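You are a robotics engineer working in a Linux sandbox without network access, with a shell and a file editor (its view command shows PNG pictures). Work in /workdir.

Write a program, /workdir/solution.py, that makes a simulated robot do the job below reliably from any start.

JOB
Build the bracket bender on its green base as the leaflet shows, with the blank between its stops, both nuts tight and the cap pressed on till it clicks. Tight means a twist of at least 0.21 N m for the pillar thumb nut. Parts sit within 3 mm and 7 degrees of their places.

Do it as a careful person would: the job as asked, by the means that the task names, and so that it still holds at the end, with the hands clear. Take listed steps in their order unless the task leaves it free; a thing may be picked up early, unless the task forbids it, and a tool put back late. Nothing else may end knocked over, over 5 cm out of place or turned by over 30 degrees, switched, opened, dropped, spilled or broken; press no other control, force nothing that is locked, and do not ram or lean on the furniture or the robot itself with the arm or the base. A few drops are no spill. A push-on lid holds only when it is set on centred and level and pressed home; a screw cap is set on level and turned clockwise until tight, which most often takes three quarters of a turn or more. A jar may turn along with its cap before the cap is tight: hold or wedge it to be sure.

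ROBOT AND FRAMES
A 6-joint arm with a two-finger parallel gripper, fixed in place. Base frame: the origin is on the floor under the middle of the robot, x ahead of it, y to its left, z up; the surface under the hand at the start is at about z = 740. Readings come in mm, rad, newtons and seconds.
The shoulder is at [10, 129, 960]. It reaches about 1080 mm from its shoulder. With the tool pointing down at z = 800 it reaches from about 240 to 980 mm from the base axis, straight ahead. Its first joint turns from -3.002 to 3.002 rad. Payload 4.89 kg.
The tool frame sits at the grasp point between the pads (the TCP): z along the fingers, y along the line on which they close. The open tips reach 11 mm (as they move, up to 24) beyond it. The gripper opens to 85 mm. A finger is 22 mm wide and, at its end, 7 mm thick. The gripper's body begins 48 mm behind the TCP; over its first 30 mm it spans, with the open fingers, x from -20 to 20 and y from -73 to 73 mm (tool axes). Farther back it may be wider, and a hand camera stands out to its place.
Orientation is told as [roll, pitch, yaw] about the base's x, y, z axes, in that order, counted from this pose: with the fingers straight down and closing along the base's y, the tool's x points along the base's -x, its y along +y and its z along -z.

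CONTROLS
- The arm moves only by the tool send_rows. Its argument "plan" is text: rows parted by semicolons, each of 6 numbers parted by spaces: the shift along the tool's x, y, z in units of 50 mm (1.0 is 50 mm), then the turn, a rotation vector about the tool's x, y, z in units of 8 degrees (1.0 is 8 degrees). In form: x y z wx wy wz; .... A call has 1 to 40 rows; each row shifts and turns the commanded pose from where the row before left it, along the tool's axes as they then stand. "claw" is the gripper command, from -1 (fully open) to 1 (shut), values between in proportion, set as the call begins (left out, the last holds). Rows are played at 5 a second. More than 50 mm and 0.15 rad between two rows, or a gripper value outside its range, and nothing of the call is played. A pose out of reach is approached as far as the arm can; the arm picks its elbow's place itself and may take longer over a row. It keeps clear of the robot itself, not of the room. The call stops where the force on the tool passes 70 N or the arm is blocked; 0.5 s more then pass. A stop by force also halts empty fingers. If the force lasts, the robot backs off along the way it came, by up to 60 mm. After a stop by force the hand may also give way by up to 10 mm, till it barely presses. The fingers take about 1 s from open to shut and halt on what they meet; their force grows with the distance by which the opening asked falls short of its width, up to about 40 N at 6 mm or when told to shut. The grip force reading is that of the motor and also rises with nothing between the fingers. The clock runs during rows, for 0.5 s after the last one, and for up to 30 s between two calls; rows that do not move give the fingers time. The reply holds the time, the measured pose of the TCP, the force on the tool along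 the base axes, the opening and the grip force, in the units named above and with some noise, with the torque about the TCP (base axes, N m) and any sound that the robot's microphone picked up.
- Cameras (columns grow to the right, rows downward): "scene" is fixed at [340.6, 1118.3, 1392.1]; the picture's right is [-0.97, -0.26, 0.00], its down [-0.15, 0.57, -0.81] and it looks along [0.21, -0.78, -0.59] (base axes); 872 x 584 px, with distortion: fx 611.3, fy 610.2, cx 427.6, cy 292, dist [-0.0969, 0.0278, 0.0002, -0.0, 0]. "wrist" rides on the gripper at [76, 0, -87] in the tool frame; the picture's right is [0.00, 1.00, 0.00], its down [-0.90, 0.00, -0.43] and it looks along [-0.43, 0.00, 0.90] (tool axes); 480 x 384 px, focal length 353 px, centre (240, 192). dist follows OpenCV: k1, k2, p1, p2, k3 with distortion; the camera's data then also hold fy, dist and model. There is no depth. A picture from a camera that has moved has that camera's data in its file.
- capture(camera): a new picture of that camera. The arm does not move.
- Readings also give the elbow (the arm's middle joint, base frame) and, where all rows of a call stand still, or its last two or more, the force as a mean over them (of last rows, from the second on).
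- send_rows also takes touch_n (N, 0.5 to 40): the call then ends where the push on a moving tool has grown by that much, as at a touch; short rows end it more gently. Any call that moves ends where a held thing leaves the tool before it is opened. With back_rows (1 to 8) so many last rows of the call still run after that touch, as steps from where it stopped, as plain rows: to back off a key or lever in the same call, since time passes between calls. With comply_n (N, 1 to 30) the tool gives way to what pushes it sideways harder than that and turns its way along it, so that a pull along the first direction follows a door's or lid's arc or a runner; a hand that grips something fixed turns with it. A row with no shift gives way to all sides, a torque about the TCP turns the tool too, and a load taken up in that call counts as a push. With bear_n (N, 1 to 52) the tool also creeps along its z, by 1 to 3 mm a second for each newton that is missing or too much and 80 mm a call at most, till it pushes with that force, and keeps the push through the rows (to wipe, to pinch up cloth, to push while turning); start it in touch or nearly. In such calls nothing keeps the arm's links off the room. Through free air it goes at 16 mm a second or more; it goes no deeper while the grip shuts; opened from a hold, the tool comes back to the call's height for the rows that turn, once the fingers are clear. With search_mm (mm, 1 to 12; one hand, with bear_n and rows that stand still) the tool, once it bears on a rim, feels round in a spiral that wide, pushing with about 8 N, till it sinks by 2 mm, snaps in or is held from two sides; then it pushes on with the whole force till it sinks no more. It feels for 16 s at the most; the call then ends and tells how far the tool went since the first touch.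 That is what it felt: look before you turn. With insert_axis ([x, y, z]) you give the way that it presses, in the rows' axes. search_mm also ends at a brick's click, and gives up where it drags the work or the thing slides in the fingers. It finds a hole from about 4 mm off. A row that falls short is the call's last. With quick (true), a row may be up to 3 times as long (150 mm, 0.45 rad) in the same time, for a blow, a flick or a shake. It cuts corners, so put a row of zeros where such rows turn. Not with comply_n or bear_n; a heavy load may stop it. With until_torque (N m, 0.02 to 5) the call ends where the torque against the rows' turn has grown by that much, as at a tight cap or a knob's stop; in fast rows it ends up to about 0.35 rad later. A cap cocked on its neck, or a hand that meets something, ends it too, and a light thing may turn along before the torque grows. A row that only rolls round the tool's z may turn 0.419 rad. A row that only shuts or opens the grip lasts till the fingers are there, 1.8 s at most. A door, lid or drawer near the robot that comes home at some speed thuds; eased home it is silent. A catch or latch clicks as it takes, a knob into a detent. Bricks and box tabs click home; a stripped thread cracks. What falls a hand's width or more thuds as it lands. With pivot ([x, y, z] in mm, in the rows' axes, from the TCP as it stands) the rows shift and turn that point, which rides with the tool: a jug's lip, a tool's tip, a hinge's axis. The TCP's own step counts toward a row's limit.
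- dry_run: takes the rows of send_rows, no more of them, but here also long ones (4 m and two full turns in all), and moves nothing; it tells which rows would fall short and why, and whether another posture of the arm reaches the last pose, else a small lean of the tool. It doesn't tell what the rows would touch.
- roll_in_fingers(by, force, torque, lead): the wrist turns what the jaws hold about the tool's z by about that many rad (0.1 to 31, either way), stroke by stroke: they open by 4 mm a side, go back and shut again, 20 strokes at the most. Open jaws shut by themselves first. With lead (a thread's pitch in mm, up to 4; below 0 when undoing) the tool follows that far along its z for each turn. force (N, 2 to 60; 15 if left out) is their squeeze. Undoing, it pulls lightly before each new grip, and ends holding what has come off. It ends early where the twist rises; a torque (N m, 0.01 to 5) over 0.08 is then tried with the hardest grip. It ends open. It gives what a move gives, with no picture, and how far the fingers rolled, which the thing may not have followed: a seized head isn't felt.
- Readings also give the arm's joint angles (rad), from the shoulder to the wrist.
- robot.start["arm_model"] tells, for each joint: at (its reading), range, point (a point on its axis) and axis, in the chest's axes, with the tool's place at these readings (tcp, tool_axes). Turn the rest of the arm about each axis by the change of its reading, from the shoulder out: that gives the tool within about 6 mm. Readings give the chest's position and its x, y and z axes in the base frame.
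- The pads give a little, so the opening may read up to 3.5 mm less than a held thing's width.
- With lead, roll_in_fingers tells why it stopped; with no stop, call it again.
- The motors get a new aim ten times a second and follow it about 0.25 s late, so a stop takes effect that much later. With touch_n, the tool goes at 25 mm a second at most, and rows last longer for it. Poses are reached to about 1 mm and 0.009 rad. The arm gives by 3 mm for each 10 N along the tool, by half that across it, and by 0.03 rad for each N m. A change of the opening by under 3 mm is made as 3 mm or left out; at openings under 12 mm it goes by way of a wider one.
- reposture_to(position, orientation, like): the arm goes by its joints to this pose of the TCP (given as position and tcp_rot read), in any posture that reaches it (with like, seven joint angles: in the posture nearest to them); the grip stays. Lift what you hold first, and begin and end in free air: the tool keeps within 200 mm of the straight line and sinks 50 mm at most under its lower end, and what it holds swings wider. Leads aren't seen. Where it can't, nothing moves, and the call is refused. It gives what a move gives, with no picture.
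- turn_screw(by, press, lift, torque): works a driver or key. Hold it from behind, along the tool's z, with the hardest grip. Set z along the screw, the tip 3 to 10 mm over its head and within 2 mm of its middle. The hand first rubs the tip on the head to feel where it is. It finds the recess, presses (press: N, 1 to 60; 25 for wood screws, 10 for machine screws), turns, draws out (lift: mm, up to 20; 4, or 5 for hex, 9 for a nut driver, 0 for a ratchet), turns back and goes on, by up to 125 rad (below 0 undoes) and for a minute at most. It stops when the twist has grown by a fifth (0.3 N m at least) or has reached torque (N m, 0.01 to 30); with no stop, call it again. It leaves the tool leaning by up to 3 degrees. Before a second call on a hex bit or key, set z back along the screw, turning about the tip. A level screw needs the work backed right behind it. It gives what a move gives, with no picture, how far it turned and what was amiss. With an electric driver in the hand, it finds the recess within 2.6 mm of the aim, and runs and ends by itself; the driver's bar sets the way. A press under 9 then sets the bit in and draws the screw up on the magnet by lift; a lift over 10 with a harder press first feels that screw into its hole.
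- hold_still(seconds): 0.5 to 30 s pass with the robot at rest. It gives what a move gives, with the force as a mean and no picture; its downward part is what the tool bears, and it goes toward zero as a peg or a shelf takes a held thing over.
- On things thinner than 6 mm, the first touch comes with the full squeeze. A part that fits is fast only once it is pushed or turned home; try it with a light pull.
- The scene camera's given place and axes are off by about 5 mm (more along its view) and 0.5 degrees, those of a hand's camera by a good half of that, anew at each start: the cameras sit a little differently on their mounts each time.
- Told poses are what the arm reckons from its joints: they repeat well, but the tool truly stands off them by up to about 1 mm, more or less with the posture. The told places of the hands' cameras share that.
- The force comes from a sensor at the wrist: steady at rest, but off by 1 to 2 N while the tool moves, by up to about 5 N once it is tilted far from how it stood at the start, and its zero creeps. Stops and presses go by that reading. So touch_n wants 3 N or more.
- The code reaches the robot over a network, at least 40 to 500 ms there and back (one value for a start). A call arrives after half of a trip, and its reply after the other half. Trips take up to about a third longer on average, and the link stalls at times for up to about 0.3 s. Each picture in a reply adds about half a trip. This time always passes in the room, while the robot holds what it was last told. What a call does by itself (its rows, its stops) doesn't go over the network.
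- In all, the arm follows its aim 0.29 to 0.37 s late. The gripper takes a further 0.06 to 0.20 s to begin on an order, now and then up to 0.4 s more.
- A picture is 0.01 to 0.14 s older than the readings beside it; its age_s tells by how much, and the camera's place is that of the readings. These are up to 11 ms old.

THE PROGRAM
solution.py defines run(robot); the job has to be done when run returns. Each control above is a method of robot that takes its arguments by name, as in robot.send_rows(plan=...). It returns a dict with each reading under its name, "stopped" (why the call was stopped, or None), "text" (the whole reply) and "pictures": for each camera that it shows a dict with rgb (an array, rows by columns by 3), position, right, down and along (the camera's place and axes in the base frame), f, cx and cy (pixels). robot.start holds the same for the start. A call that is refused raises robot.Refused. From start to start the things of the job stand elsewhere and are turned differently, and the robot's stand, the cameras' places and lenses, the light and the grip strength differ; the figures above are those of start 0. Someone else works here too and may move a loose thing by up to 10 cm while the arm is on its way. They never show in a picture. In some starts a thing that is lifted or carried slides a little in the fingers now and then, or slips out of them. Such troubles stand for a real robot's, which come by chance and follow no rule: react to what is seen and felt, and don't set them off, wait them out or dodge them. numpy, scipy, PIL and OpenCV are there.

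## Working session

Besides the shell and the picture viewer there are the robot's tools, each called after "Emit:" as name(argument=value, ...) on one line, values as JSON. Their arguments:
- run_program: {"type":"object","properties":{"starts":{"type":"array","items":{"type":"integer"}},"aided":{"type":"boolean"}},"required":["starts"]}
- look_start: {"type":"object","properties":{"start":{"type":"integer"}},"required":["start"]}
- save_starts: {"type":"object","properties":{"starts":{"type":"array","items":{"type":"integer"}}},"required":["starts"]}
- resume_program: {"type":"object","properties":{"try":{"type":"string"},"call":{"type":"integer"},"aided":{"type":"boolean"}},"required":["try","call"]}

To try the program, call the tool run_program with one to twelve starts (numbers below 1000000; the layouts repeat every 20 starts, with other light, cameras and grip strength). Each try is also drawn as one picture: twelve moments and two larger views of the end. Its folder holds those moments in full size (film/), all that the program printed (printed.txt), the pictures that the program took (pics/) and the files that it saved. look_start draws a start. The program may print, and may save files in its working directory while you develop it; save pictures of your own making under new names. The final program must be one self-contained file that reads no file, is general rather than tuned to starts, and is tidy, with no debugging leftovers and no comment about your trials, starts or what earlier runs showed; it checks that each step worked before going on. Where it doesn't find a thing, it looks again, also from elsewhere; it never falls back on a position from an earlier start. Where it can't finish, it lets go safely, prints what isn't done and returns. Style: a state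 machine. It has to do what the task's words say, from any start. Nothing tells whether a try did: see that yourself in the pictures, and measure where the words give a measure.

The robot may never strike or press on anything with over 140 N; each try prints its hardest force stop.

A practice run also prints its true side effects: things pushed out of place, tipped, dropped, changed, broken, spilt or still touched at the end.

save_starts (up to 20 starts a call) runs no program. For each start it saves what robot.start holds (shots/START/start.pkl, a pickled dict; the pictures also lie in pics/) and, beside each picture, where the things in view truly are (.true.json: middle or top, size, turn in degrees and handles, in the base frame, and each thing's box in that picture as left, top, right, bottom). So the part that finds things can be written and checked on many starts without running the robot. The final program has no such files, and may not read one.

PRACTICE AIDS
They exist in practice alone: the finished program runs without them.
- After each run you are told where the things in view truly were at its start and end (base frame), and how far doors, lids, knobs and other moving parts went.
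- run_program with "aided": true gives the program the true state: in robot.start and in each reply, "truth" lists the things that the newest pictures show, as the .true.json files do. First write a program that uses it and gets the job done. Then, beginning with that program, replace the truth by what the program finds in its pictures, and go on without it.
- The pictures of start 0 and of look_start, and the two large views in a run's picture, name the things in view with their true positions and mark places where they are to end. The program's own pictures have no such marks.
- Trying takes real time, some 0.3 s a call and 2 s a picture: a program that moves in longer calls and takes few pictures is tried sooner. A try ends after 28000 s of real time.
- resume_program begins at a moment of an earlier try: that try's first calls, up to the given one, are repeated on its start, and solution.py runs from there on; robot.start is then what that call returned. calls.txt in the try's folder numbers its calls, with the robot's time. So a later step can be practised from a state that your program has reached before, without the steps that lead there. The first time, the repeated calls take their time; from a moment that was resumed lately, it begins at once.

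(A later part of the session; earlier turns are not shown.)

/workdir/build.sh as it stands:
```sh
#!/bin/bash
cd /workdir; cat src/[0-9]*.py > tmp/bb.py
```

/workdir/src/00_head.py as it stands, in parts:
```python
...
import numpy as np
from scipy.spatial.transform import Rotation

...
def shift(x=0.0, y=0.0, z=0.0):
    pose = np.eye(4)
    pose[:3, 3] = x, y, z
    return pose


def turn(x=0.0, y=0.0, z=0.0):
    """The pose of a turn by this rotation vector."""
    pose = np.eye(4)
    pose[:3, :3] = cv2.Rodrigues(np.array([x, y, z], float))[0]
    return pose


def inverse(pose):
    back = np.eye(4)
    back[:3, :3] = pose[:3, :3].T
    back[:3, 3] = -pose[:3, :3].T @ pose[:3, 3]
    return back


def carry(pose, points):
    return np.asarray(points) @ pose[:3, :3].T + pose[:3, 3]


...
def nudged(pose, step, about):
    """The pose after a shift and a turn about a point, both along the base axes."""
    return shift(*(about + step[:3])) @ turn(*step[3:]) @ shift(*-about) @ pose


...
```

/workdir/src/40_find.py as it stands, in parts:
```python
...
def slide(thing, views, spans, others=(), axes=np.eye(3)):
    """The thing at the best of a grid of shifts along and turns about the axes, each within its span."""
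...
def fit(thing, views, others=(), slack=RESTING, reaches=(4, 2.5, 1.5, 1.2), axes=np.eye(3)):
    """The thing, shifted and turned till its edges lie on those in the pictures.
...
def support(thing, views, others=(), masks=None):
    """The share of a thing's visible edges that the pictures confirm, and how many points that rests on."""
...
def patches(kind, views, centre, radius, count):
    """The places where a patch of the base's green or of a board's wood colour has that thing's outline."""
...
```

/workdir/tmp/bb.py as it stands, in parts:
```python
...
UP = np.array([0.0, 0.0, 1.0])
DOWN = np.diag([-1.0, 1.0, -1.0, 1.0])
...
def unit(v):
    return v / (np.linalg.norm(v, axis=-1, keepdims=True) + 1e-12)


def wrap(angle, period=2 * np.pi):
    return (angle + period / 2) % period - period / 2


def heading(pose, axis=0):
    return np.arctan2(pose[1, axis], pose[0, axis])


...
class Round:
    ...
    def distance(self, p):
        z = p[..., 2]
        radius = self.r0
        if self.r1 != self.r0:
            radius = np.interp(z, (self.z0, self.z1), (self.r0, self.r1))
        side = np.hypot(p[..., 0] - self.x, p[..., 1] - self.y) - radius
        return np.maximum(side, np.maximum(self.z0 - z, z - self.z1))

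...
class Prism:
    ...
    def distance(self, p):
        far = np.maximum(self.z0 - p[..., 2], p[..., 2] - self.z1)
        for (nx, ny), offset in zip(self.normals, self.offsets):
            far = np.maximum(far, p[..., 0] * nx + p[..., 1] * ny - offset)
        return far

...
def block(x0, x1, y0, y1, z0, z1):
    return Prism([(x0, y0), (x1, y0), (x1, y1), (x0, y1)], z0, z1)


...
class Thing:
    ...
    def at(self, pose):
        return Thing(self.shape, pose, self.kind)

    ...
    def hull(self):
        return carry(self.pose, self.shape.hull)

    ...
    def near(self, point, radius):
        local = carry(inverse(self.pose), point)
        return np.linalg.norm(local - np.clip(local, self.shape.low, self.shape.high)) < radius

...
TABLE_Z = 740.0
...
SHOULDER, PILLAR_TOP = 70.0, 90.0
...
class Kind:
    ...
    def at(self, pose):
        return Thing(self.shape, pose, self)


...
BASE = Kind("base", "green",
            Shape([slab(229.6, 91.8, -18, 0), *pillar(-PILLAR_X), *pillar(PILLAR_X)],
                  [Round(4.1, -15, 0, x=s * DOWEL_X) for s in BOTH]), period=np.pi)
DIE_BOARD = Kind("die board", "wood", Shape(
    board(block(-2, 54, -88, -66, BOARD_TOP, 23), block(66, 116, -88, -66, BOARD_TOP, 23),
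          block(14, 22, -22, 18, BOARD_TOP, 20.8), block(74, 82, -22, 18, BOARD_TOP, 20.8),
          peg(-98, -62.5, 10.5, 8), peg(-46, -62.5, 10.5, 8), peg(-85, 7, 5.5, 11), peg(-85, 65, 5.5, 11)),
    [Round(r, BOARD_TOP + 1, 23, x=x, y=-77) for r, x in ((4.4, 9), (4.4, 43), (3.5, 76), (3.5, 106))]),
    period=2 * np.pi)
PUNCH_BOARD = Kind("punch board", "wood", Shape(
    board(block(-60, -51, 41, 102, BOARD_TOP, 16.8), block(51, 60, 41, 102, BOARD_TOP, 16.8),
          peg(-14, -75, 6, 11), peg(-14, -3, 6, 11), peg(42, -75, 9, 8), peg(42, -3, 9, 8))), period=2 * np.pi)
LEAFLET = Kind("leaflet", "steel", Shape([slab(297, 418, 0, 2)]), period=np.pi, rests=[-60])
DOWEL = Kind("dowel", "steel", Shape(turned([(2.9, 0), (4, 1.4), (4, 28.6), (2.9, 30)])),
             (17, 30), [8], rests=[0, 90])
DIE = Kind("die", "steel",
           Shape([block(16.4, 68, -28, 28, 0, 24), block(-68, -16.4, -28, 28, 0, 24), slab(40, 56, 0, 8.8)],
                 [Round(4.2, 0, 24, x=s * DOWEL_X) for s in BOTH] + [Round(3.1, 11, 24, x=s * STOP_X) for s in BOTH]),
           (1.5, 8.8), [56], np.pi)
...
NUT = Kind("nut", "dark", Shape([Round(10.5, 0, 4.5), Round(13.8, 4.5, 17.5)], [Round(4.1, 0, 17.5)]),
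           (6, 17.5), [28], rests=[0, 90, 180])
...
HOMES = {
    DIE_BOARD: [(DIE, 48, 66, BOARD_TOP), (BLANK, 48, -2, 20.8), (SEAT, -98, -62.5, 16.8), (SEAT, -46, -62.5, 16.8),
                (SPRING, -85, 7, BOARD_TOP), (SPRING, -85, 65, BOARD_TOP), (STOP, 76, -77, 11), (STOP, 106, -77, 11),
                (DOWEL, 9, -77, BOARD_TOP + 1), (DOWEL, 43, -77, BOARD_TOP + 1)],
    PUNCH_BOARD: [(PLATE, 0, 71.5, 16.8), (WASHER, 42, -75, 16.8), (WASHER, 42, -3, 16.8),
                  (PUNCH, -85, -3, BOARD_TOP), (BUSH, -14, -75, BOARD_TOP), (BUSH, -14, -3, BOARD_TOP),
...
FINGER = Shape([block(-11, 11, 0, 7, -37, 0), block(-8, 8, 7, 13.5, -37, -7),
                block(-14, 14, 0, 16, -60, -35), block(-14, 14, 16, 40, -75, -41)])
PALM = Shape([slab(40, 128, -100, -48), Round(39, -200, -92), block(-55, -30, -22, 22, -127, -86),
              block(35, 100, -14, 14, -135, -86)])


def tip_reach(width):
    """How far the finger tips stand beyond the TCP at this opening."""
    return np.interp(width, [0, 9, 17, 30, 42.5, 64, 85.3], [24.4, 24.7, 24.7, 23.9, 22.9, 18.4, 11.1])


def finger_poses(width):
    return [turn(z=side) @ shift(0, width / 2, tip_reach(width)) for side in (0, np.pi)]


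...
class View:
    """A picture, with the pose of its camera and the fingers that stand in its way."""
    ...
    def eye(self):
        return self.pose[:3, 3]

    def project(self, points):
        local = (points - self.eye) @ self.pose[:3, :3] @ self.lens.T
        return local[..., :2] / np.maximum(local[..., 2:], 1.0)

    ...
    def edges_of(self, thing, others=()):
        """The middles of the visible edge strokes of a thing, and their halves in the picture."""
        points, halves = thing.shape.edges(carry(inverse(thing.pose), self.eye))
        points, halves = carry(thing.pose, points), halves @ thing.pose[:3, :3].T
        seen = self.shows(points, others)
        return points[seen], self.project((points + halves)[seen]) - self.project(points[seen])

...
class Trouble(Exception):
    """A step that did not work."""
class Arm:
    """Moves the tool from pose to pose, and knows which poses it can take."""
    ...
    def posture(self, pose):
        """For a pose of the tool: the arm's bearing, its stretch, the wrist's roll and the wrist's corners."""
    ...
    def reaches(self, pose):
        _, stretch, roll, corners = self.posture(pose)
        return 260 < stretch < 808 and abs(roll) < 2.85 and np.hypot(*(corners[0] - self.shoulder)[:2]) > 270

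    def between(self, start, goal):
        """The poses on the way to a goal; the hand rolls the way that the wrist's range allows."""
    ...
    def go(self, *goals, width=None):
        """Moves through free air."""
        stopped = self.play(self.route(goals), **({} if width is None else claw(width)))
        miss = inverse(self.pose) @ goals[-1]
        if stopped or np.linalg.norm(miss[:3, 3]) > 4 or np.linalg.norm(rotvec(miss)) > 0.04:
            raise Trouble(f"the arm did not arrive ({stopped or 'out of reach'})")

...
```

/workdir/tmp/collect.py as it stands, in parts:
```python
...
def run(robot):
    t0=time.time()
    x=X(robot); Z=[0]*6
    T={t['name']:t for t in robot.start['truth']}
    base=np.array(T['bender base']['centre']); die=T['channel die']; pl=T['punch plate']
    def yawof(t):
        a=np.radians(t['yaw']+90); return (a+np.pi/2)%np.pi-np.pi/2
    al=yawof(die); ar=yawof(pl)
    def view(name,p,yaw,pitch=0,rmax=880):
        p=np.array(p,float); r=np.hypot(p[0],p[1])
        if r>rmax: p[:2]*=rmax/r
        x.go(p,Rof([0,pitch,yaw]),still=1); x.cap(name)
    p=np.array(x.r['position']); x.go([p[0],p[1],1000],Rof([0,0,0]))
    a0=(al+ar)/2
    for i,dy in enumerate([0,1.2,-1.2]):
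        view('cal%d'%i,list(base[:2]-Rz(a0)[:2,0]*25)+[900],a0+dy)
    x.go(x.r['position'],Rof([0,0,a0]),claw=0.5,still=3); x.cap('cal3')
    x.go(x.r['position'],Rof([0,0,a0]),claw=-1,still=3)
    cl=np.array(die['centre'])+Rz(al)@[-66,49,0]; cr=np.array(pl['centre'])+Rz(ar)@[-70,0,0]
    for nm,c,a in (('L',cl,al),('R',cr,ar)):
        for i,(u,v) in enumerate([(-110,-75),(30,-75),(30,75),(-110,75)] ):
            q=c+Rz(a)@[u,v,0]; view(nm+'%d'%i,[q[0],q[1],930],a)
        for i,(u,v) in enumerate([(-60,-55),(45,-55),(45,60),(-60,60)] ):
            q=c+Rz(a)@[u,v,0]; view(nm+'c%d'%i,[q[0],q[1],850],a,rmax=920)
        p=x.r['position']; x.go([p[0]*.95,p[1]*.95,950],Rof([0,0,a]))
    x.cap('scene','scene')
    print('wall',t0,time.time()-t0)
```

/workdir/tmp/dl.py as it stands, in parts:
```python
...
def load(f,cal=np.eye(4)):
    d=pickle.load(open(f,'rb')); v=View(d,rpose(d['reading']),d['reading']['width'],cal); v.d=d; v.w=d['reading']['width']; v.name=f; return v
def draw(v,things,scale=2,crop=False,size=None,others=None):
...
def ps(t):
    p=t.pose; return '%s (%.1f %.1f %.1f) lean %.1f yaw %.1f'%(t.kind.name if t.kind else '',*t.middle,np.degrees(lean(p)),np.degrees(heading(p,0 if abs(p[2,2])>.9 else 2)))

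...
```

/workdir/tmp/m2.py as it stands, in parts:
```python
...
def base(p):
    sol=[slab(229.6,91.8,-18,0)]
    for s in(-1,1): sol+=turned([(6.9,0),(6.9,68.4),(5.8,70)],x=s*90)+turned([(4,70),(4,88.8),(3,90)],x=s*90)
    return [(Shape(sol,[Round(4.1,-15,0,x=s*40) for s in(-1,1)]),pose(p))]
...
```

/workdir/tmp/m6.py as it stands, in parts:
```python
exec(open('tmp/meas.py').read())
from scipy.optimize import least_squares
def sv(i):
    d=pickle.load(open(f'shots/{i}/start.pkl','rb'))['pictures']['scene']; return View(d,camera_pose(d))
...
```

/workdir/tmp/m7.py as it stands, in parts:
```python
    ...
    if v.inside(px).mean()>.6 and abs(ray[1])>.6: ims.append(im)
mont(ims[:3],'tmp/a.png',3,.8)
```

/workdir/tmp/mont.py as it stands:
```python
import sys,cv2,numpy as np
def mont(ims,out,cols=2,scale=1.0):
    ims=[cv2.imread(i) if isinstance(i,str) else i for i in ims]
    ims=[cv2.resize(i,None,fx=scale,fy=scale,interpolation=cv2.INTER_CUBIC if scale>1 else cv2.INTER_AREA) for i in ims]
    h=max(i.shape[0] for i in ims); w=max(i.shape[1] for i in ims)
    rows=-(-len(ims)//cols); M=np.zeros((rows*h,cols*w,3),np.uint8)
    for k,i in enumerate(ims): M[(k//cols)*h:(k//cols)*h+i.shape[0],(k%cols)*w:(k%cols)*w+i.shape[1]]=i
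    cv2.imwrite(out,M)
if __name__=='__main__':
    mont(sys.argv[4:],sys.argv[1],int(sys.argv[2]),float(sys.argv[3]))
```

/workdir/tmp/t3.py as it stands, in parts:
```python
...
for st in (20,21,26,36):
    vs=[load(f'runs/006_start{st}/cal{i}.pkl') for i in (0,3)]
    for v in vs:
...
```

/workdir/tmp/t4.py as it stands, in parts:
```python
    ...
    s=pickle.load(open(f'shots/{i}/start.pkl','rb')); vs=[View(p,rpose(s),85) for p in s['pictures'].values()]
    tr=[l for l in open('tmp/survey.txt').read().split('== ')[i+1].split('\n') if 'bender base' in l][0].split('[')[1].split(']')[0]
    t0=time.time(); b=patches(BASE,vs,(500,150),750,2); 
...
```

```bash
cd /workdir; python3 - <<'E'
s=open('src/00_head.py').read()
s=s.replace("from scipy.spatial.transform","from scipy.optimize import least_squares\nfrom scipy.spatial.transform")
open('src/00_head.py','w').write(s)
s=open('src/40_find.py').read()
s+='''
def calibrate(views, base):
    """The error in the camera's told pose and the base's true pose, from views of the base; or None."""
    seen = []
    for view in views:
        guess = fit(slide(base, [view], (10, 10, 0, 0, 0, 0.03)), [view], slack=(20, 20, 20, 0.05, 0.05, 0.1))
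        if support(guess, [view])[0] > 0.45:
            points = view.edges_of(guess)[0][::3]
            seen.append((view, carry(inverse(guess.pose), points), view.project(points)))
    if len(seen) < len(views) - 2:
        return None

    def unpack(x):
        return shift(*x[:3]) @ turn(*x[3:6]), nudged(base.pose, x[6:], base.pose[:3, 3])

    def misses(x):
        correction, pose = unpack(x)
        found = [x / [3, 3, 3, 0.008, 0.008, 0.008, 20, 20, 3, 0.002, 0.002, 0.1]]
        for view, points, pixels in seen:
            view.pose = view.told @ correction
            found.append(0.3 * (view.project(carry(pose, points)) - pixels).ravel())
        return np.concatenate(found)

    result = least_squares(misses, np.zeros(12), loss="soft_l1", x_scale="jac")
    print("cal rms", np.sqrt(np.mean(result.fun[12:] ** 2)) / 0.3, result.x[:3], np.degrees(result.x[3:6]), len(seen))
    correction, pose = unpack(result.x)
    return correction, base.at(pose)

'''
open('src/40_find.py','w').write(s)
E
./build.sh; cat > tmp/t5.py <<'E'
from dl import *
vs=[load(f'runs/007_start0/cal{i}.pkl') for i in range(6)]
c,b=calibrate(vs,BASE.at(shift(600,325,758)@turn(z=np.pi/2))); print(ps(b),b.pose[:3,3])
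out={}
for st in (20,21,26,36):
    vs=[load(f'runs/006_start{st}/cal{i}.pkl') for i in range(4)]
    T={t['name']:t for t in vs[0].d['truth']}; t=T['bender base']
    c,b=calibrate(vs,BASE.at(shift(*t['centre'][:2],758)@turn(z=np.radians(t['yaw'])))); print(ps(b))
    res=[b]
    for nm,kind,name in (('L',DIE_BOARD,'channel die'),('R',PUNCH_BOARD,'punch plate')):
        vs=[load(f'runs/006_start{st}/{nm}{i}.pkl',c) for i in range(4)]
        t0=time.time(); seed=patches(kind,vs,T[name]['centre'],300,1)[0]; best=[]
        for k in (DIE_BOARD,PUNCH_BOARD):
            for q in range(4):
                g=k.at(seed.pose@turn(z=q*np.pi/2)); g=fit(slide(g,vs[2:3],(18,18,0,0,0,.08)),vs[2:3],reaches=(5,3,1.5)); best.append((support(g,vs[2:3])[0],g))
        print(np.round([x[0] for x in best],2),'%.1f'%(time.time()-t0))
        g=fit(max(best,key=lambda x:x[0])[1],vs); print(ps(g),support(g,vs)); res.append(g)
    out[st]=(c,[(t.kind.name,t.pose) for t in res])
pickle.dump(out,open('tmp/big.pkl','wb'))
E
python3 tmp/t5.py
```

```text
cal rms 0.4395749287789371 [ 2.89 -0.89  0.53] [ 0.26 -0.   -0.13] 6
base (601.6 325.0 794.4) lean 0.2 yaw 90.3 [601.67 324.99 758.45]
cal rms 0.37339107561951534 [-1.59  2.04  1.6 ] [0.05 0.22 0.15] 4
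base (599.9 324.0 795.3) lean 0.1 yaw -90.1
[0.25 0.22 0.16 0.4  0.22 0.2  0.17 0.19] 0.4
die board (607.6 600.6 752.8) lean 0.4 yaw -85.5 (np.float64(0.47907468111480805), 2766)
[0.24 0.24 0.24 0.25 0.25 0.25 0.27 0.27] 0.4
punch board (602.9 83.5 751.2) lean 0.2 yaw -90.4 (np.float64(0.2859057479407217), 1906)
cal rms 0.2092549276717036 [-0.46  0.5   1.51] [-0.06 -0.12 -0.1 ] 4
base (651.7 -173.8 794.4) lean 0.1 yaw -89.5
[0.15 0.17 0.37 0.18 0.16 0.24 0.17 0.18] 0.4
die board (673.5 102.3 749.7) lean 0.3 yaw -91.3 (np.float64(0.3032368350181564), 2441)
[0.18 0.18 0.16 0.24 0.21 0.21 0.17 0.3 ] 0.4
punch board (653.8 -410.7 751.0) lean 0.5 yaw -90.3 (np.float64(0.24245140143235744), 1904)
cal rms 0.6810800814545547 [-0.68 -2.98  0.32] [-0.18 -0.21  0.04] 4
base (594.0 240.6 794.8) lean 0.2 yaw 48.2
[0.11 0.2  0.19 0.17 0.09 0.28 0.15 0.14] 0.4
punch board (610.1 471.2 751.8) lean 0.3 yaw -92.3 (np.float64(0.2283621568265939), 1949)
[0.19 0.2  0.23 0.19 0.3  0.24 0.34 0.19] 0.3
punch board (600.6 -50.0 752.6) lean 0.6 yaw -90.3 (np.float64(0.30554988890701684), 1911)
cal rms 0.31922916996363415 [-1.08 -0.24  0.17] [ 0.02 -0.47 -0.06] 4
base (600.4 374.8 795.4) lean 0.0 yaw -90.0
[0.19 0.21 0.51 0.17 0.19 0.23 0.3  0.27] 0.4
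die board (601.3 649.8 753.0) lean 0.3 yaw -90.1 (np.float64(0.5342416230157221), 2852)
[0.25 0.23 0.26 0.23 0.3  0.33 0.39 0.28] 0.4
punch board (603.3 100.7 750.5) lean 0.5 yaw -90.2 (np.float64(0.37187529640825917), 1917)
```

```bash
cd /workdir; cat > src/60_bench.py <<'E'

# ---------------------------------------------------------------- the bench

@functools.cache
def hand_points(width):
    """Points on the hand in the tool frame, and the room that each of them is to be given."""
    points = np.vstack([carry(pose, FINGER.hull) for pose in finger_poses(width)] + [PALM.hull])
    back = tip_reach(width) - points[:, 2]
    cell = np.select([back < 25, back < 70], [2.5, 6.0], 11.0)[:, None]
    kept = np.unique(np.c_[np.round(points / cell), cell], axis=0, return_index=True)[1]
    return points[kept], np.clip(0.06 * (back[kept] - 15), 0, 8)


class Bench:
    """What stands on the table, as far as the cameras have shown it."""

    def __init__(self, arm):
        self.arm, self.correction = arm, np.eye(4)
        self.base, self.leaflet, self.boards, self.loose, self.built = None, None, [], [], []
        self.table = TABLE_Z

    def things(self, *without):
        every = [self.base, self.leaflet, *self.boards, *self.loose, *self.built]
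        return [thing for thing in every if thing is not None and thing not in without]

    def picture(self, camera="wrist"):
        picture = self.arm.robot.capture(camera=camera)["pictures"][camera]
        return View(picture, self.arm.pose, self.arm.width, self.correction if camera == "wrist" else np.eye(4))

    def allows(self, tool):
        """Whether the arm reaches this pose with its wrist clear of the things and of the room round them."""
        if not self.arm.reaches(tool):
            return False
        corners = self.arm.posture(tool)[3]
        spanned = np.vstack([self.arm.shoulder, *(thing.hull[::7] for thing in self.things())])
        outline = cv2.convexHull(np.float32(spanned[:, :2]))
        return (corners[:, 2].min() > self.table + 180
                and all(cv2.pointPolygonTest(outline, (x, y), True) > -150 for x, y, _ in corners)
                and (self.leaflet is None or self.leaflet.distance(corners).min() > 80))

    def room(self, tool, width, *without):
        """The least gap between the hand and the things, counted up to 10 mm."""
        points, wanted = hand_points(round(width))
        points = carry(tool, points)
        gap = min(10.0, (points[:, 2] - self.table - wanted).min())
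        for thing in self.things(*without):
            if gap > -1 and thing.near(tool[:3, 3], 230):
                local = carry(inverse(thing.pose), points)
                close = ((local > thing.shape.low - 25) & (local < thing.shape.high + 25)).all(1)
                if close.any():
                    gap = min(gap, (thing.shape.distance(local[close]) - wanted[close]).min()
                              - (6 if thing.kind is LEAFLET else 0))
        return gap

    def travel(self, goal, width=None, hanging=30):
        """Takes the tool to a pose, over the top of everything but the leaflet; a load may hang so far below it."""
        start = self.arm.pose
        least = self.table + 18 + PILLAR_TOP + 20 + hanging
        for height in np.arange(least, least + 260, 40):
            stations = [shift(z=max(0, height - pose[2, 3])) @ pose for pose in (start, goal)]
            way = self.arm.between(*stations)
            if all(self.room(pose, max(self.arm.width, width or 0)) > 4 for pose in way):
                break
        self.arm.go(*stations, goal, width=width)

    def look(self, point, distance, yaw=None, swing=(0, 0)):
        """A picture of a point from about this far; the hand leans or turns more where it has to."""
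        outward = unit(np.append((point - self.arm.shoulder)[:2], 0))
        radial = np.arctan2(outward[1], outward[0])
        for further, extra, heading_ in itertools.product((0, 60, 140), (0, 0.25, 0.5), (yaw, radial)):
            if heading_ is not None:
                tool = turn(*np.cross(outward, UP) * extra) @ turn(*swing) @ turn(z=heading_) @ DOWN
                tool = shift(*point - carry(tool, EYE + (distance + further) * GAZE)) @ tool
                if self.allows(tool) and self.room(tool, 85) > 9:
                    self.travel(tool, width=85)
                    return self.picture()
        raise Trouble("no place to look from")

E
cat >> src/20_kit.py <<'E'
E
sed -i 's/^import itertools/import functools\nimport itertools/' src/00_head.py
python3 - <<'E'
s=open('src/20_kit.py').read()
s=s.replace('''block(35, 100, -14, 14, -135, -86)])
''','''block(35, 100, -14, 14, -135, -86)])
EYE, GAZE = np.array([76, 0, -87]), np.array([-0.36, 0, 0.933])
''')
open('src/20_kit.py','w').write(s)
E
./build.sh; cat tmp/bb.py > solution.py; cat >> solution.py <<'E'
def run(robot):
    import pickle,time
    arm=Arm(robot); b=Bench(arm); out={}
    vs=[View(p,arm.pose,arm.width) for p in robot.start['pictures'].values()]; out['start']=vs
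    b.base=patches(BASE,vs,(500,150),750,1)[0]; b.boards=patches(DIE_BOARD,vs,b.base.middle,520,2)
    v=b.look(b.base.pose[:3,3],440); out['base']=[v]
    g=patches(BASE,[v],b.base.middle,250,1)[0]
    b.base=fit(slide(g,[v],(16,16,0,0,0,.08)),[v],slack=(20,20,5,.02,.02,.5))
    c=b.base.pose[:3,3]; rad=np.arctan2(c[1],c[0]-60); o=np.array([np.cos(rad),np.sin(rad)]); s=np.array([-o[1],o[0]])
    out['boards']=[b.look(t.pose[:3,3],440) for t in b.boards]
    b.boards=[patches(DIE_BOARD,[v],t.middle,260,1)[0] for t,v in zip(b.boards,out['boards'])]
    d=b.boards[0].middle-b.boards[1].middle; a=np.arctan2(d[1],d[0])+np.pi/2; a=rad+wrap(a-rad,np.pi)
    b.leaflet=LEAFLET.at(shift(*c+[np.cos(a)*215,np.sin(a)*215,115])@turn(z=a)@turn(y=-np.pi/3))
    out['leaflet']=[b.look(b.leaflet.middle,480,a,0.25*np.array([np.sin(a),-np.cos(a)]))]
    vs=[b.look(c,240,a+dy,sw) for dy,sw in ((0,(0,0)),(1.4,(0,0)),(-1.4,(0,0)),(0,.4*o),(0,-.4*o),(0,.35*s))]
    vs.append(b.look(c,340,a)); out['cal']=vs
    b.correction,b.base=calibrate(vs,b.base)
    for k,t in enumerate(b.boards):
        y=a+wrap(heading(t.pose)-a,np.pi/2); P=shift(*t.pose[:2,3],750)@turn(z=y)
        out['parts%d'%k]=[b.look(carry(P,[u,w,0]),290,y) for u,w in ((-55,-85),(55,-85),(55,85),(-55,85))]
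    pickle.dump(dict(views={k:[dict(rgb=v.rgb,lens=v.lens,told=v.told,tool=v.tool) for v in vs] for k,vs in out.items()},correction=b.correction,base=b.base.pose,boards=[t.pose for t in b.boards]),open('survey.pkl','wb'))
    print(time.process_time())
E
python3 -c "
import sys,time;sys.path.insert(0,'tmp')
t=time.time()
from bb import *
print(time.time()-t,len(hand_points(85)[0]),[(k.name,len(k.shape.hull)) for k in (BASE,DIE_BOARD,LEAFLET,DIE,NUT,DOWEL)])"
```

```text
0.42783355712890625 1293 [('base', 1470), ('die board', 2458), ('leaflet', 774), ('die', 1312), ('nut', 418), ('dowel', 186)]
```

Emit:
run_program(starts=[40,41,44,46,51,54,56,59])

```text
start 40: the program ran to its end; ended at 62 s after 38 calls; force stops 0; side effects: none; picture: runs/009_start40/film.png
truly, at the start (base frame, mm): bender base middle [600.0, 325.0, 794.0], turned -90.0 degrees; channel die middle [677.0, 559.0, 761.0], turned -85.0 degrees; scribed bracket blank middle [609.0, 554.0, 762.0], turned -85.0 degrees; punch plate middle [672.0, 50.0, 763.0], turned -90.0 degrees; forming punch middle [586.0, 173.0, 776.0], turned 83.0 degrees; steel dowel middle [552.0, 552.0, 764.0], turned -123.0 degrees; blank stop middle [537.0, 520.0, 763.0], turned -85.0 degrees; spring seat middle [537.0, 694.0, 759.0], turned -85.0 degrees; urethane spring middle [615.0, 721.0, 771.0], turned 69.0 degrees; guide bush middle [541.0, 88.0, 759.0], turned -72.0 degrees; pillar washer middle [526.0, 8.0, 759.0], turned -90.0 degrees; steel dowel middle [595.0, 460.0, 744.0], turned 173.0 degrees; blank stop middle [536.0, 450.0, 744.0], turned 93.0 degrees; spring seat middle [541.0, 642.0, 759.0], turned -85.0 degrees; urethane spring middle [688.0, 689.0, 771.0], turned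 42.0 degrees; guide bush middle [598.0, 64.0, 759.0], turned -90.0 degrees
truly, at the end (base frame, mm): bender base middle [600.0, 325.0, 794.0], turned -90.0 degrees; channel die middle [677.0, 559.0, 761.0], turned -85.0 degrees; scribed bracket blank middle [609.0, 554.0, 762.0], turned -85.0 degrees; punch plate middle [672.0, 50.0, 763.0], turned -90.0 degrees; forming punch middle [586.0, 173.0, 776.0], turned 83.0 degrees; steel dowel middle [552.0, 552.0, 764.0], turned -123.0 degrees; blank stop middle [537.0, 520.0, 763.0], turned -85.0 degrees; spring seat middle [537.0, 694.0, 759.0], turned -85.0 degrees; urethane spring middle [615.0, 721.0, 771.0], turned 69.0 degrees; guide bush middle [541.0, 88.0, 759.0], turned -72.0 degrees; pillar washer middle [526.0, 8.0, 759.0], turned -90.0 degrees; steel dowel middle [595.0, 460.0, 744.0], turned 173.0 degrees; blank stop middle [536.0, 450.0, 744.0], turned 93.0 degrees; spring seat middle [541.0, 642.0, 759.0], turned -85.0 degrees; urethane spring middle [688.0, 689.0, 771.0], turned 42.0 degrees; guide bush middle [598.0, 64.0, 759.0], turned -90.0 degrees
cal rms 0.29135134477812313 [1.84544201 0.18758668 2.92202222] [-0.19172239 -0.39351393  0.01186463] 7
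1.503637086

start 41: the program ran to its end; ended at 65 s after 38 calls; force stops 0; side effects: none; picture: runs/009_start41/film.png
truly, at the start (base frame, mm): bender base middle [650.0, -175.0, 794.0], turned -90.0 degrees; channel die middle [742.0, 51.0, 761.0], turned -91.0 degrees; scribed bracket blank middle [674.0, 52.0, 762.0], turned -91.0 degrees; punch plate middle [722.0, -441.0, 763.0], turned -91.0 degrees; forming punch middle [650.0, -355.0, 776.0], turned -91.0 degrees; steel dowel middle [714.0, 220.0, 764.0], turned 148.0 degrees; blank stop middle [599.0, 26.0, 763.0], turned -91.0 degrees; spring seat middle [618.0, 200.0, 759.0], turned -91.0 degrees; urethane spring middle [687.0, 185.0, 771.0], turned -91.0 degrees; guide bush middle [516.0, -567.0, 752.0], turned -45.0 degrees; pillar washer middle [575.0, -480.0, 759.0], turned -91.0 degrees; steel dowel middle [619.0, 81.0, 764.0], turned -117.0 degrees; blank stop middle [598.0, -4.0, 763.0], turned -91.0 degrees; spring seat middle [616.0, 148.0, 759.0], turned -91.0 degrees; urethane spring middle [772.0, 198.0, 771.0], turned -148.0 degrees; guide bush middle [648.0, -426.0, 759.0], turned -91.0 degrees
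truly, at the end (base frame, mm): bender base middle [650.0, -175.0, 794.0], turned -90.0 degrees; channel die middle [742.0, 51.0, 761.0], turned -91.0 degrees; scribed bracket blank middle [674.0, 52.0, 762.0], turned -91.0 degrees; punch plate middle [722.0, -441.0, 763.0], turned -91.0 degrees; forming punch middle [650.0, -355.0, 776.0], turned -91.0 degrees; steel dowel middle [714.0, 220.0, 764.0], turned 148.0 degrees; blank stop middle [599.0, 26.0, 763.0], turned -91.0 degrees; spring seat middle [618.0, 200.0, 759.0], turned -91.0 degrees; urethane spring middle [687.0, 185.0, 771.0], turned -91.0 degrees; guide bush middle [516.0, -567.0, 752.0], turned -45.0 degrees; pillar washer middle [575.0, -480.0, 759.0], turned -91.0 degrees; steel dowel middle [619.0, 81.0, 764.0], turned -117.0 degrees; blank stop middle [598.0, -4.0, 763.0], turned -91.0 degrees; spring seat middle [616.0, 148.0, 759.0], turned -91.0 degrees; urethane spring middle [772.0, 198.0, 771.0], turned -148.0 degrees; guide bush middle [648.0, -426.0, 759.0], turned -91.0 degrees
cal rms 0.3646388952772711 [ 0.71961175  2.72364507 -1.27565744] [-0.0374395   0.44741726 -0.44741058] 7
1.500017593

start 44: the program ran to its end; ended at 63 s after 38 calls; force stops 0; side effects: none; picture: runs/009_start44/film.png
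truly, at the start (base frame, mm): bender base middle [525.0, 453.0, 794.0], turned 40.0 degrees; channel die middle [399.0, 684.0, 761.0], turned -45.0 degrees; scribed bracket blank middle [351.0, 636.0, 762.0], turned -45.0 degrees; punch plate middle [753.0, 329.0, 763.0], turned -44.0 degrees; forming punch middle [641.0, 335.0, 776.0], turned -44.0 degrees; steel dowel middle [315.0, 740.0, 764.0], turned -103.0 degrees; blank stop middle [318.0, 564.0, 763.0], turned -45.0 degrees; spring seat middle [205.0, 697.0, 759.0], turned -45.0 degrees; urethane spring middle [198.0, 780.0, 755.0], turned 51.0 degrees; guide bush middle [631.0, 252.0, 759.0], turned 97.0 degrees; pillar washer middle [682.0, 195.0, 759.0], turned -44.0 degrees; steel dowel middle [298.0, 692.0, 764.0], turned 42.0 degrees; blank stop middle [339.0, 543.0, 763.0], turned -45.0 degrees; spring seat middle [242.0, 660.0, 759.0], turned -45.0 degrees; urethane spring middle [251.0, 830.0, 755.0], turned -137.0 degrees; guide bush middle [692.0, 286.0, 759.0], turned -44.0 degrees
truly, at the end (base frame, mm): bender base middle [525.0, 453.0, 794.0], turned 40.0 degrees; channel die middle [399.0, 684.0, 761.0], turned -45.0 degrees; scribed bracket blank middle [351.0, 636.0, 762.0], turned -45.0 degrees; punch plate middle [753.0, 329.0, 763.0], turned -44.0 degrees; forming punch middle [641.0, 335.0, 776.0], turned -44.0 degrees; steel dowel middle [315.0, 740.0, 764.0], turned -103.0 degrees; blank stop middle [318.0, 564.0, 763.0], turned -45.0 degrees; spring seat middle [205.0, 697.0, 759.0], turned -45.0 degrees; urethane spring middle [198.0, 780.0, 755.0], turned 51.0 degrees; guide bush middle [631.0, 252.0, 759.0], turned 97.0 degrees; pillar washer middle [682.0, 195.0,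 759.0], turned -44.0 degrees; steel dowel middle [298.0, 692.0, 764.0], turned 42.0 degrees; blank stop middle [339.0, 543.0, 763.0], turned -45.0 degrees; spring seat middle [242.0, 660.0, 759.0], turned -45.0 degrees; urethane spring middle [251.0, 830.0, 755.0], turned -137.0 degrees; guide bush middle [692.0, 286.0, 759.0], turned -44.0 degrees
cal rms 0.6111261949227124 [ 0.51974371 -0.3148474   3.1316192 ] [-0.04401313 -0.01719606  0.03100096] 7
1.453206187

start 46: the program ran to its end; ended at 70 s after 38 calls; force stops 0; side effects: none; picture: runs/009_start46/film.png
truly, at the start (base frame, mm): bender base middle [595.0, 241.0, 794.0], turned 48.0 degrees; channel die middle [674.0, 452.0, 761.0], turned -93.0 degrees; scribed bracket blank middle [606.0, 455.0, 762.0], turned -93.0 degrees; punch plate middle [672.0, -50.0, 763.0], turned -90.0 degrees; forming punch middle [585.0, 122.0, 765.0], turned -179.0 degrees; steel dowel middle [584.0, 572.0, 764.0], turned 19.0 degrees; blank stop middle [530.0, 431.0, 763.0], turned -93.0 degrees; spring seat middle [553.0, 604.0, 759.0], turned -93.0 degrees; urethane spring middle [686.0, 657.0, 755.0], turned -8.0 degrees; guide bush middle [526.0, -36.0, 759.0], turned -90.0 degrees; pillar washer middle [526.0, -92.0, 759.0], turned -90.0 degrees; steel dowel middle [500.0, 601.0, 764.0], turned 144.0 degrees; blank stop middle [529.0, 401.0, 763.0], turned -93.0 degrees; spring seat middle [550.0, 552.0, 759.0], turned -93.0 degrees; urethane spring middle [682.0, 585.0, 771.0], turned -93.0 degrees; guide bush middle [598.0, -36.0, 759.0], turned -90.0 degrees
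truly, at the end (base frame, mm): bender base middle [595.0, 241.0, 794.0], turned 48.0 degrees; channel die middle [674.0, 452.0, 761.0], turned -93.0 degrees; scribed bracket blank middle [606.0, 455.0, 762.0], turned -93.0 degrees; punch plate middle [672.0, -50.0, 763.0], turned -90.0 degrees; forming punch middle [585.0, 122.0, 765.0], turned -179.0 degrees; steel dowel middle [584.0, 572.0, 764.0], turned 19.0 degrees; blank stop middle [530.0, 431.0, 763.0], turned -93.0 degrees; spring seat middle [553.0, 604.0, 759.0], turned -93.0 degrees; urethane spring middle [686.0, 657.0, 755.0], turned -8.0 degrees; guide bush middle [526.0, -36.0, 759.0], turned -90.0 degrees; pillar washer middle [526.0, -92.0, 759.0], turned -90.0 degrees; steel dowel middle [500.0, 601.0, 764.0], turned 144.0 degrees; blank stop middle [529.0, 401.0, 763.0], turned -93.0 degrees; spring seat middle [550.0, 552.0, 759.0], turned -93.0 degrees; urethane spring middle [682.0, 585.0, 771.0], turned -93.0 degrees; guide bush middle [598.0, -36.0, 759.0], turned -90.0 degrees
cal rms 0.2669306113471203 [-3.55182237 -0.86509769  0.1811431 ] [-0.00765404 -0.16162584  0.11329767] 7
1.511843381

start 51: the program ran to its end; ended at 69 s after 38 calls; force stops 0; side effects: none; picture: runs/009_start51/film.png
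truly, at the start (base frame, mm): bender base middle [610.0, 357.0, 794.0], turned -10.0 degrees; channel die middle [673.0, 558.0, 761.0], turned -94.0 degrees; scribed bracket blank middle [605.0, 562.0, 762.0], turned -94.0 degrees; punch plate middle [672.0, 50.0, 763.0], turned -90.0 degrees; forming punch middle [547.0, 196.0, 767.0], turned -100.0 degrees; steel dowel middle [658.0, 645.0, 764.0], turned 127.0 degrees; spring seat middle [556.0, 712.0, 759.0], turned -94.0 degrees; urethane spring middle [505.0, 716.0, 771.0], turned -178.0 degrees; guide bush middle [526.0, 64.0, 759.0], turned -90.0 degrees; pillar washer middle [526.0, 8.0, 759.0], turned -90.0 degrees; steel dowel middle [592.0, 664.0, 764.0], turned -12.0 degrees; blank stop middle [544.0, 473.0, 744.0], turned 175.0 degrees; spring seat middle [552.0, 660.0, 759.0], turned -94.0 degrees; urethane spring middle [694.0, 713.0, 771.0], turned 110.0 degrees; guide bush middle [598.0, 64.0, 759.0], turned -90.0 degrees; pillar washer middle [598.0, 8.0, 759.0], turned -90.0 degrees
truly, at the end (base frame, mm): bender base middle [610.0, 357.0, 794.0], turned -10.0 degrees; channel die middle [673.0, 558.0, 761.0], turned -94.0 degrees; scribed bracket blank middle [605.0, 562.0, 762.0], turned -94.0 degrees; punch plate middle [672.0, 50.0, 763.0], turned -90.0 degrees; forming punch middle [547.0, 196.0, 767.0], turned -100.0 degrees; steel dowel middle [658.0, 645.0, 764.0], turned 127.0 degrees; spring seat middle [556.0, 712.0, 759.0], turned -94.0 degrees; urethane spring middle [505.0, 716.0, 771.0], turned -178.0 degrees; guide bush middle [526.0, 64.0, 759.0], turned -90.0 degrees; pillar washer middle [526.0, 8.0, 759.0], turned -90.0 degrees; steel dowel middle [592.0, 664.0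, 764.0], turned -12.0 degrees; blank stop middle [544.0, 473.0, 744.0], turned 175.0 degrees; spring seat middle [552.0, 660.0, 759.0], turned -94.0 degrees; urethane spring middle [694.0, 713.0, 771.0], turned 110.0 degrees; guide bush middle [598.0, 64.0, 759.0], turned -90.0 degrees; pillar washer middle [598.0, 8.0, 759.0], turned -90.0 degrees
cal rms 0.5818575492656501 [-3.81685053 -1.97064719 -5.98330087] [-0.06545705  0.12312285 -0.62149641] 7
1.541366674

start 54: the program ran to its end; ended at 75 s after 38 calls; force stops 0; side effects: none; picture: runs/009_start54/film.png
truly, at the start (base frame, mm): bender base middle [650.0, 325.0, 794.0], turned -90.0 degrees; channel die middle [716.0, 552.0, 761.0], turned -90.0 degrees; scribed bracket blank middle [648.0, 552.0, 762.0], turned -90.0 degrees; punch plate middle [722.0, 50.0, 763.0], turned -90.0 degrees; forming punch middle [648.0, 135.0, 776.0], turned -90.0 degrees; steel dowel middle [648.0, 638.0, 764.0], turned 68.0 degrees; blank stop middle [574.0, 524.0, 763.0], turned -90.0 degrees; spring seat middle [588.0, 698.0, 759.0], turned -90.0 degrees; urethane spring middle [658.0, 685.0, 771.0], turned -90.0 degrees; guide bush middle [576.0, 64.0, 759.0], turned -90.0 degrees; pillar washer middle [576.0, 8.0, 759.0], turned -90.0 degrees; steel dowel middle [562.0, 456.0, 744.0], turned 173.0 degrees; blank stop middle [574.0, 494.0, 763.0], turned -90.0 degrees; spring seat middle [588.0, 646.0, 759.0], turned -90.0 degrees; urethane spring middle [685.0, 754.0, 755.0], turned -171.0 degrees; guide bush middle [648.0, 64.0, 759.0], turned -90.0 degrees
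truly, at the end (base frame, mm): bender base middle [650.0, 325.0, 794.0], turned -90.0 degrees; channel die middle [716.0, 552.0, 761.0], turned -90.0 degrees; scribed bracket blank middle [648.0, 552.0, 762.0], turned -90.0 degrees; punch plate middle [722.0, 50.0, 763.0], turned -90.0 degrees; forming punch middle [648.0, 135.0, 776.0], turned -90.0 degrees; steel dowel middle [648.0, 638.0, 764.0], turned 68.0 degrees; blank stop middle [574.0, 524.0, 763.0], turned -90.0 degrees; spring seat middle [588.0, 698.0, 759.0], turned -90.0 degrees; urethane spring middle [658.0, 685.0, 771.0], turned -90.0 degrees; guide bush middle [576.0, 64.0, 759.0], turned -90.0 degrees; pillar washer middle [576.0, 8.0, 759.0], turned -90.0 degrees; steel dowel middle [562.0, 456.0, 744.0], turned 173.0 degrees; blank stop middle [574.0, 494.0, 763.0], turned -90.0 degrees; spring seat middle [588.0, 646.0, 759.0], turned -90.0 degrees; urethane spring middle [685.0, 754.0, 755.0], turned -171.0 degrees; guide bush middle [648.0, 64.0, 759.0], turned -90.0 degrees
cal rms 0.5331410594617462 [ 1.47263113 -0.29687803 -3.66095061] [-0.19378032 -0.21683227  0.34337603] 7
1.542961

start 56: the program ran to its end; ended at 70 s after 38 calls; force stops 0; side effects: none; picture: runs/009_start56/film.png
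truly, at the start (base frame, mm): bender base middle [600.0, 375.0, 794.0], turned -90.0 degrees; channel die middle [666.0, 602.0, 761.0], turned -90.0 degrees; scribed bracket blank middle [598.0, 602.0, 762.0], turned -90.0 degrees; punch plate middle [672.0, 100.0, 763.0], turned -90.0 degrees; forming punch middle [598.0, 185.0, 776.0], turned -90.0 degrees; steel dowel middle [561.0, 518.0, 755.0], turned -85.0 degrees; blank stop middle [524.0, 574.0, 763.0], turned -90.0 degrees; spring seat middle [538.0, 748.0, 759.0], turned -90.0 degrees; urethane spring middle [689.0, 816.0, 754.0], turned 179.0 degrees; guide bush middle [467.0, 4.0, 753.0], turned -32.0 degrees; pillar washer middle [526.0, 58.0, 759.0], turned -90.0 degrees; steel dowel middle [618.0, 676.0, 764.0], turned 175.0 degrees; blank stop middle [553.0, 534.0, 753.0], turned -170.0 degrees; spring seat middle [538.0, 696.0, 759.0], turned -90.0 degrees; urethane spring middle [660.0, 705.0, 771.0], turned 119.0 degrees; guide bush middle [598.0, 114.0, 759.0], turned -90.0 degrees
truly, at the end (base frame, mm): bender base middle [600.0, 375.0, 794.0], turned -90.0 degrees; channel die middle [666.0, 602.0, 761.0], turned -90.0 degrees; scribed bracket blank middle [598.0, 602.0, 762.0], turned -90.0 degrees; punch plate middle [672.0, 100.0, 763.0], turned -90.0 degrees; forming punch middle [598.0, 185.0, 776.0], turned -90.0 degrees; steel dowel middle [561.0, 518.0, 755.0], turned -85.0 degrees; blank stop middle [524.0, 574.0, 763.0], turned -90.0 degrees; spring seat middle [538.0, 748.0, 759.0], turned -90.0 degrees; urethane spring middle [689.0, 816.0, 754.0], turned 179.0 degrees; guide bush middle [467.0, 4.0, 753.0], turned -32.0 degrees; pillar washer middle [526.0, 58.0, 759.0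], turned -90.0 degrees; steel dowel middle [618.0, 676.0, 764.0], turned 175.0 degrees; blank stop middle [553.0, 534.0, 753.0], turned -170.0 degrees; spring seat middle [538.0, 696.0, 759.0], turned -90.0 degrees; urethane spring middle [660.0, 705.0, 771.0], turned 119.0 degrees; guide bush middle [598.0, 114.0, 759.0], turned -90.0 degrees
cal rms 0.7821208842284876 [ 0.15093289 -3.22054148 -1.07019681] [ 0.44741003  0.30910481 -0.72364555] 7
1.532762576

start 59: the program ran to its end; ended at 60 s after 38 calls; force stops 0; side effects: none; picture: runs/009_start59/film.png
truly, at the start (base frame, mm): bender base middle [659.0, 254.0, 794.0], turned 6.0 degrees; channel die middle [716.0, 552.0, 761.0], turned -90.0 degrees; scribed bracket blank middle [648.0, 552.0, 762.0], turned -90.0 degrees; punch plate middle [722.0, 50.0, 763.0], turned -90.0 degrees; forming punch middle [636.0, 151.0, 776.0], turned 165.0 degrees; steel dowel middle [505.0, 720.0, 755.0], turned -47.0 degrees; blank stop middle [574.0, 524.0, 763.0], turned -90.0 degrees; spring seat middle [588.0, 698.0, 759.0], turned -90.0 degrees; urethane spring middle [706.0, 769.0, 755.0], turned 3.0 degrees; guide bush middle [576.0, 64.0, 759.0], turned -90.0 degrees; pillar washer middle [576.0, 8.0, 759.0], turned -90.0 degrees; steel dowel middle [674.0, 656.0, 764.0], turned 86.0 degrees; blank stop middle [574.0, 494.0, 763.0], turned -90.0 degrees; spring seat middle [588.0, 646.0, 759.0], turned -90.0 degrees; urethane spring middle [635.0, 720.0, 771.0], turned -80.0 degrees; guide bush middle [648.0, 64.0, 759.0], turned -90.0 degrees
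truly, at the end (base frame, mm): bender base middle [659.0, 254.0, 794.0], turned 6.0 degrees; channel die middle [716.0, 552.0, 761.0], turned -90.0 degrees; scribed bracket blank middle [648.0, 552.0, 762.0], turned -90.0 degrees; punch plate middle [722.0, 50.0, 763.0], turned -90.0 degrees; forming punch middle [636.0, 151.0, 776.0], turned 165.0 degrees; steel dowel middle [505.0, 720.0, 755.0], turned -47.0 degrees; blank stop middle [574.0, 524.0, 763.0], turned -90.0 degrees; spring seat middle [588.0, 698.0, 759.0], turned -90.0 degrees; urethane spring middle [706.0, 769.0, 755.0], turned 3.0 degrees; guide bush middle [576.0, 64.0, 759.0], turned -90.0 degrees; pillar washer middle [576.0, 8.0, 759.0], turned -90.0 degrees; steel dowel middle [674.0, 656.0, 764.0], turned 86.0 degrees; blank stop middle [574.0, 494.0, 763.0], turned -90.0 degrees; spring seat middle [588.0, 646.0, 759.0], turned -90.0 degrees; urethane spring middle [635.0, 720.0, 771.0], turned -80.0 degrees; guide bush middle [648.0, 64.0, 759.0], turned -90.0 degrees
cal rms 0.47359803761613206 [-0.07608621 -0.95780624  5.26892933] [-0.14197592 -0.20793272  0.35078253] 7
1.47214402
```

```bash
cd /workdir
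cat >> tmp/dl.py <<'E'
STS=(40,41,44,46,51,54,56,59)
def sv(st,run='009'):
    d=pickle.load(open(f'/workdir/runs/{run}_start{st}/survey.pkl','rb')); V={}
    for k,vs in d['views'].items():
        V[k]=[]
        for x in vs:
            L=x['lens']; T=x['told']
            p=dict(rgb=x['rgb'],f=L[0,0],fy=L[1,1],cx=L[0,2]+.5,cy=L[1,2]+.5,position=T[:3,3],right=T[:3,0],down=T[:3,1],along=T[:3,2])
            V[k].append(View(p,x['tool'],85,d['correction'] if x['rgb'].shape[1]==480 else np.eye(4)))
    return V,BASE.at(d['base']),d
E
cat > tmp/t6.py <<'E'
from dl import *
ims=[]
for st in STS:
    V,base,d=sv(st); tz=base.pose[2,3]-18
    for v,P in zip(V['boards'],d['boards']):
        seed=patches(DIE_BOARD,[v],P[:3,3],260,1)[0]; best=[]
        for k in (DIE_BOARD,PUNCH_BOARD):
            for q in range(4):
                g=k.at(shift(z=tz-740)@seed.pose@turn(z=q*np.pi/2)); g=fit(slide(g,[v],(18,18,0,0,0,.08)),[v],reaches=(3,2,1.5)); 
                kind,*h=HOMES[k][0]; big=kind.at(g.pose@shift(*h))
                best.append((support(g,[v],[big])[0],g,support(big,[v],[g])[0],big))
        _,g,_,big=max(best,key=lambda x:x[0]+x[2])
        print(st,np.round([x[0] for x in best],2),np.round([x[2] for x in best],2),ps(g),g.pose[:2,3]-seed.pose[:2,3])
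        if st in (40,41,46,59): ims.append(draw(v,[g,big],1.6,crop=15,size=390))
mont(ims,'tmp/a.png',4)
E
python3 tmp/t6.py
```

```text
40 [0.21 0.2  0.52 0.23 0.32 0.2  0.4  0.27] [0.11 0.2  0.51 0.1  0.17 0.15 0.13 0.18] die board (607.9 600.3 752.5) lean 0.3 yaw -85.4 [-2.08  0.27]
40 [0.19 0.2  0.29 0.21 0.18 0.21 0.55 0.3 ] [0.13 0.13 0.22 0.19 0.15 0.17 0.7  0.12] punch board (600.9 49.1 752.6) lean 0.2 yaw -90.2 [-4.11 -0.9 ]
41 [0.29 0.23 0.37 0.24 0.39 0.21 0.52 0.23] [0.11 0.15 0.26 0.26 0.14 0.19 0.49 0.18] punch board (649.8 -438.6 752.4) lean 0.3 yaw -90.7 [-10.24   6.38]
41 [0.27 0.25 0.55 0.29 0.26 0.22 0.49 0.22] [0.19 0.16 0.65 0.19 0.21 0.12 0.18 0.2 ] die board (677.1 99.6 751.5) lean 0.3 yaw -91.1 [-2.85 -0.44]
44 [0.27 0.24 0.26 0.5  0.21 0.27 0.19 0.54] [0.14 0.23 0.2  0.54 0.18 0.24 0.2  0.14] die board (318.8 669.8 751.7) lean 0.5 yaw -44.4 [-16.22   4.88]
44 [0.38 0.27 0.41 0.3  0.28 0.31 0.5  0.41] [0.12 0.17 0.35 0.31 0.15 0.22 0.65 0.27] punch board (702.5 278.1 751.8) lean 0.2 yaw -43.9 [-2.46  3.11]
46 [0.27 0.25 0.57 0.26 0.34 0.23 0.49 0.31] [0.16 0.18 0.65 0.18 0.19 0.16 0.16 0.22] die board (609.5 502.7 752.5) lean 0.1 yaw -92.7 [-5.54 -2.33]
46 [0.27 0.28 0.34 0.23 0.28 0.23 0.62 0.3 ] [0.15 0.16 0.33 0.17 0.18 0.17 0.8  0.17] punch board (600.2 -50.1 752.2) lean 0.0 yaw -90.2 [-14.81  -0.04]
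51 [0.26 0.26 0.58 0.32 0.33 0.25 0.32 0.31] [0.23 0.19 0.6  0.2  0.19 0.22 0.21 0.25] die board (612.3 610.1 752.0) lean 0.1 yaw -93.5 [-7.7   0.09]
51 [0.29 0.25 0.37 0.28 0.25 0.29 0.6  0.33] [0.2  0.2  0.31 0.2  0.23 0.21 0.77 0.22] punch board (601.7 51.3 752.4) lean 0.3 yaw -89.5 [-3.31  1.26]
54 [0.28 0.24 0.63 0.29 0.35 0.32 0.55 0.37] [0.22 0.18 0.7  0.24 0.25 0.21 0.18 0.29] die board (650.1 600.2 752.7) lean 0.1 yaw -90.1 [-4.93  0.21]
54 [0.36 0.31 0.42 0.32 0.3  0.3  0.58 0.37] [0.19 0.22 0.39 0.29 0.21 0.27 0.73 0.26] punch board (649.7 48.4 753.0) lean 0.2 yaw -89.9 [-0.31 -1.59]
56 [0.36 0.27 0.59 0.23 0.44 0.24 0.48 0.26] [0.16 0.25 0.55 0.16 0.19 0.2  0.15 0.25] die board (599.5 651.9 751.0) lean 0.1 yaw -89.2 [-10.52  -3.07]
56 [0.31 0.28 0.31 0.22 0.24 0.23 0.55 0.29] [0.08 0.16 0.28 0.26 0.13 0.17 0.69 0.21] punch board (600.5 101.6 751.9) lean 0.3 yaw -89.2 [-14.48  -3.4 ]
59 [0.27 0.3  0.41 0.3  0.28 0.23 0.61 0.31] [0.17 0.15 0.3  0.23 0.21 0.25 0.82 0.17] punch board (648.6 50.1 751.7) lean 0.3 yaw -90.5 [-11.45   0.06]
59 [0.31 0.26 0.61 0.25 0.22 0.22 0.48 0.26] [0.2  0.19 0.67 0.15 0.2  0.22 0.14 0.19] die board (649.1 599.6 752.5) lean 0.2 yaw -90.5 [-10.96  -0.41]
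```

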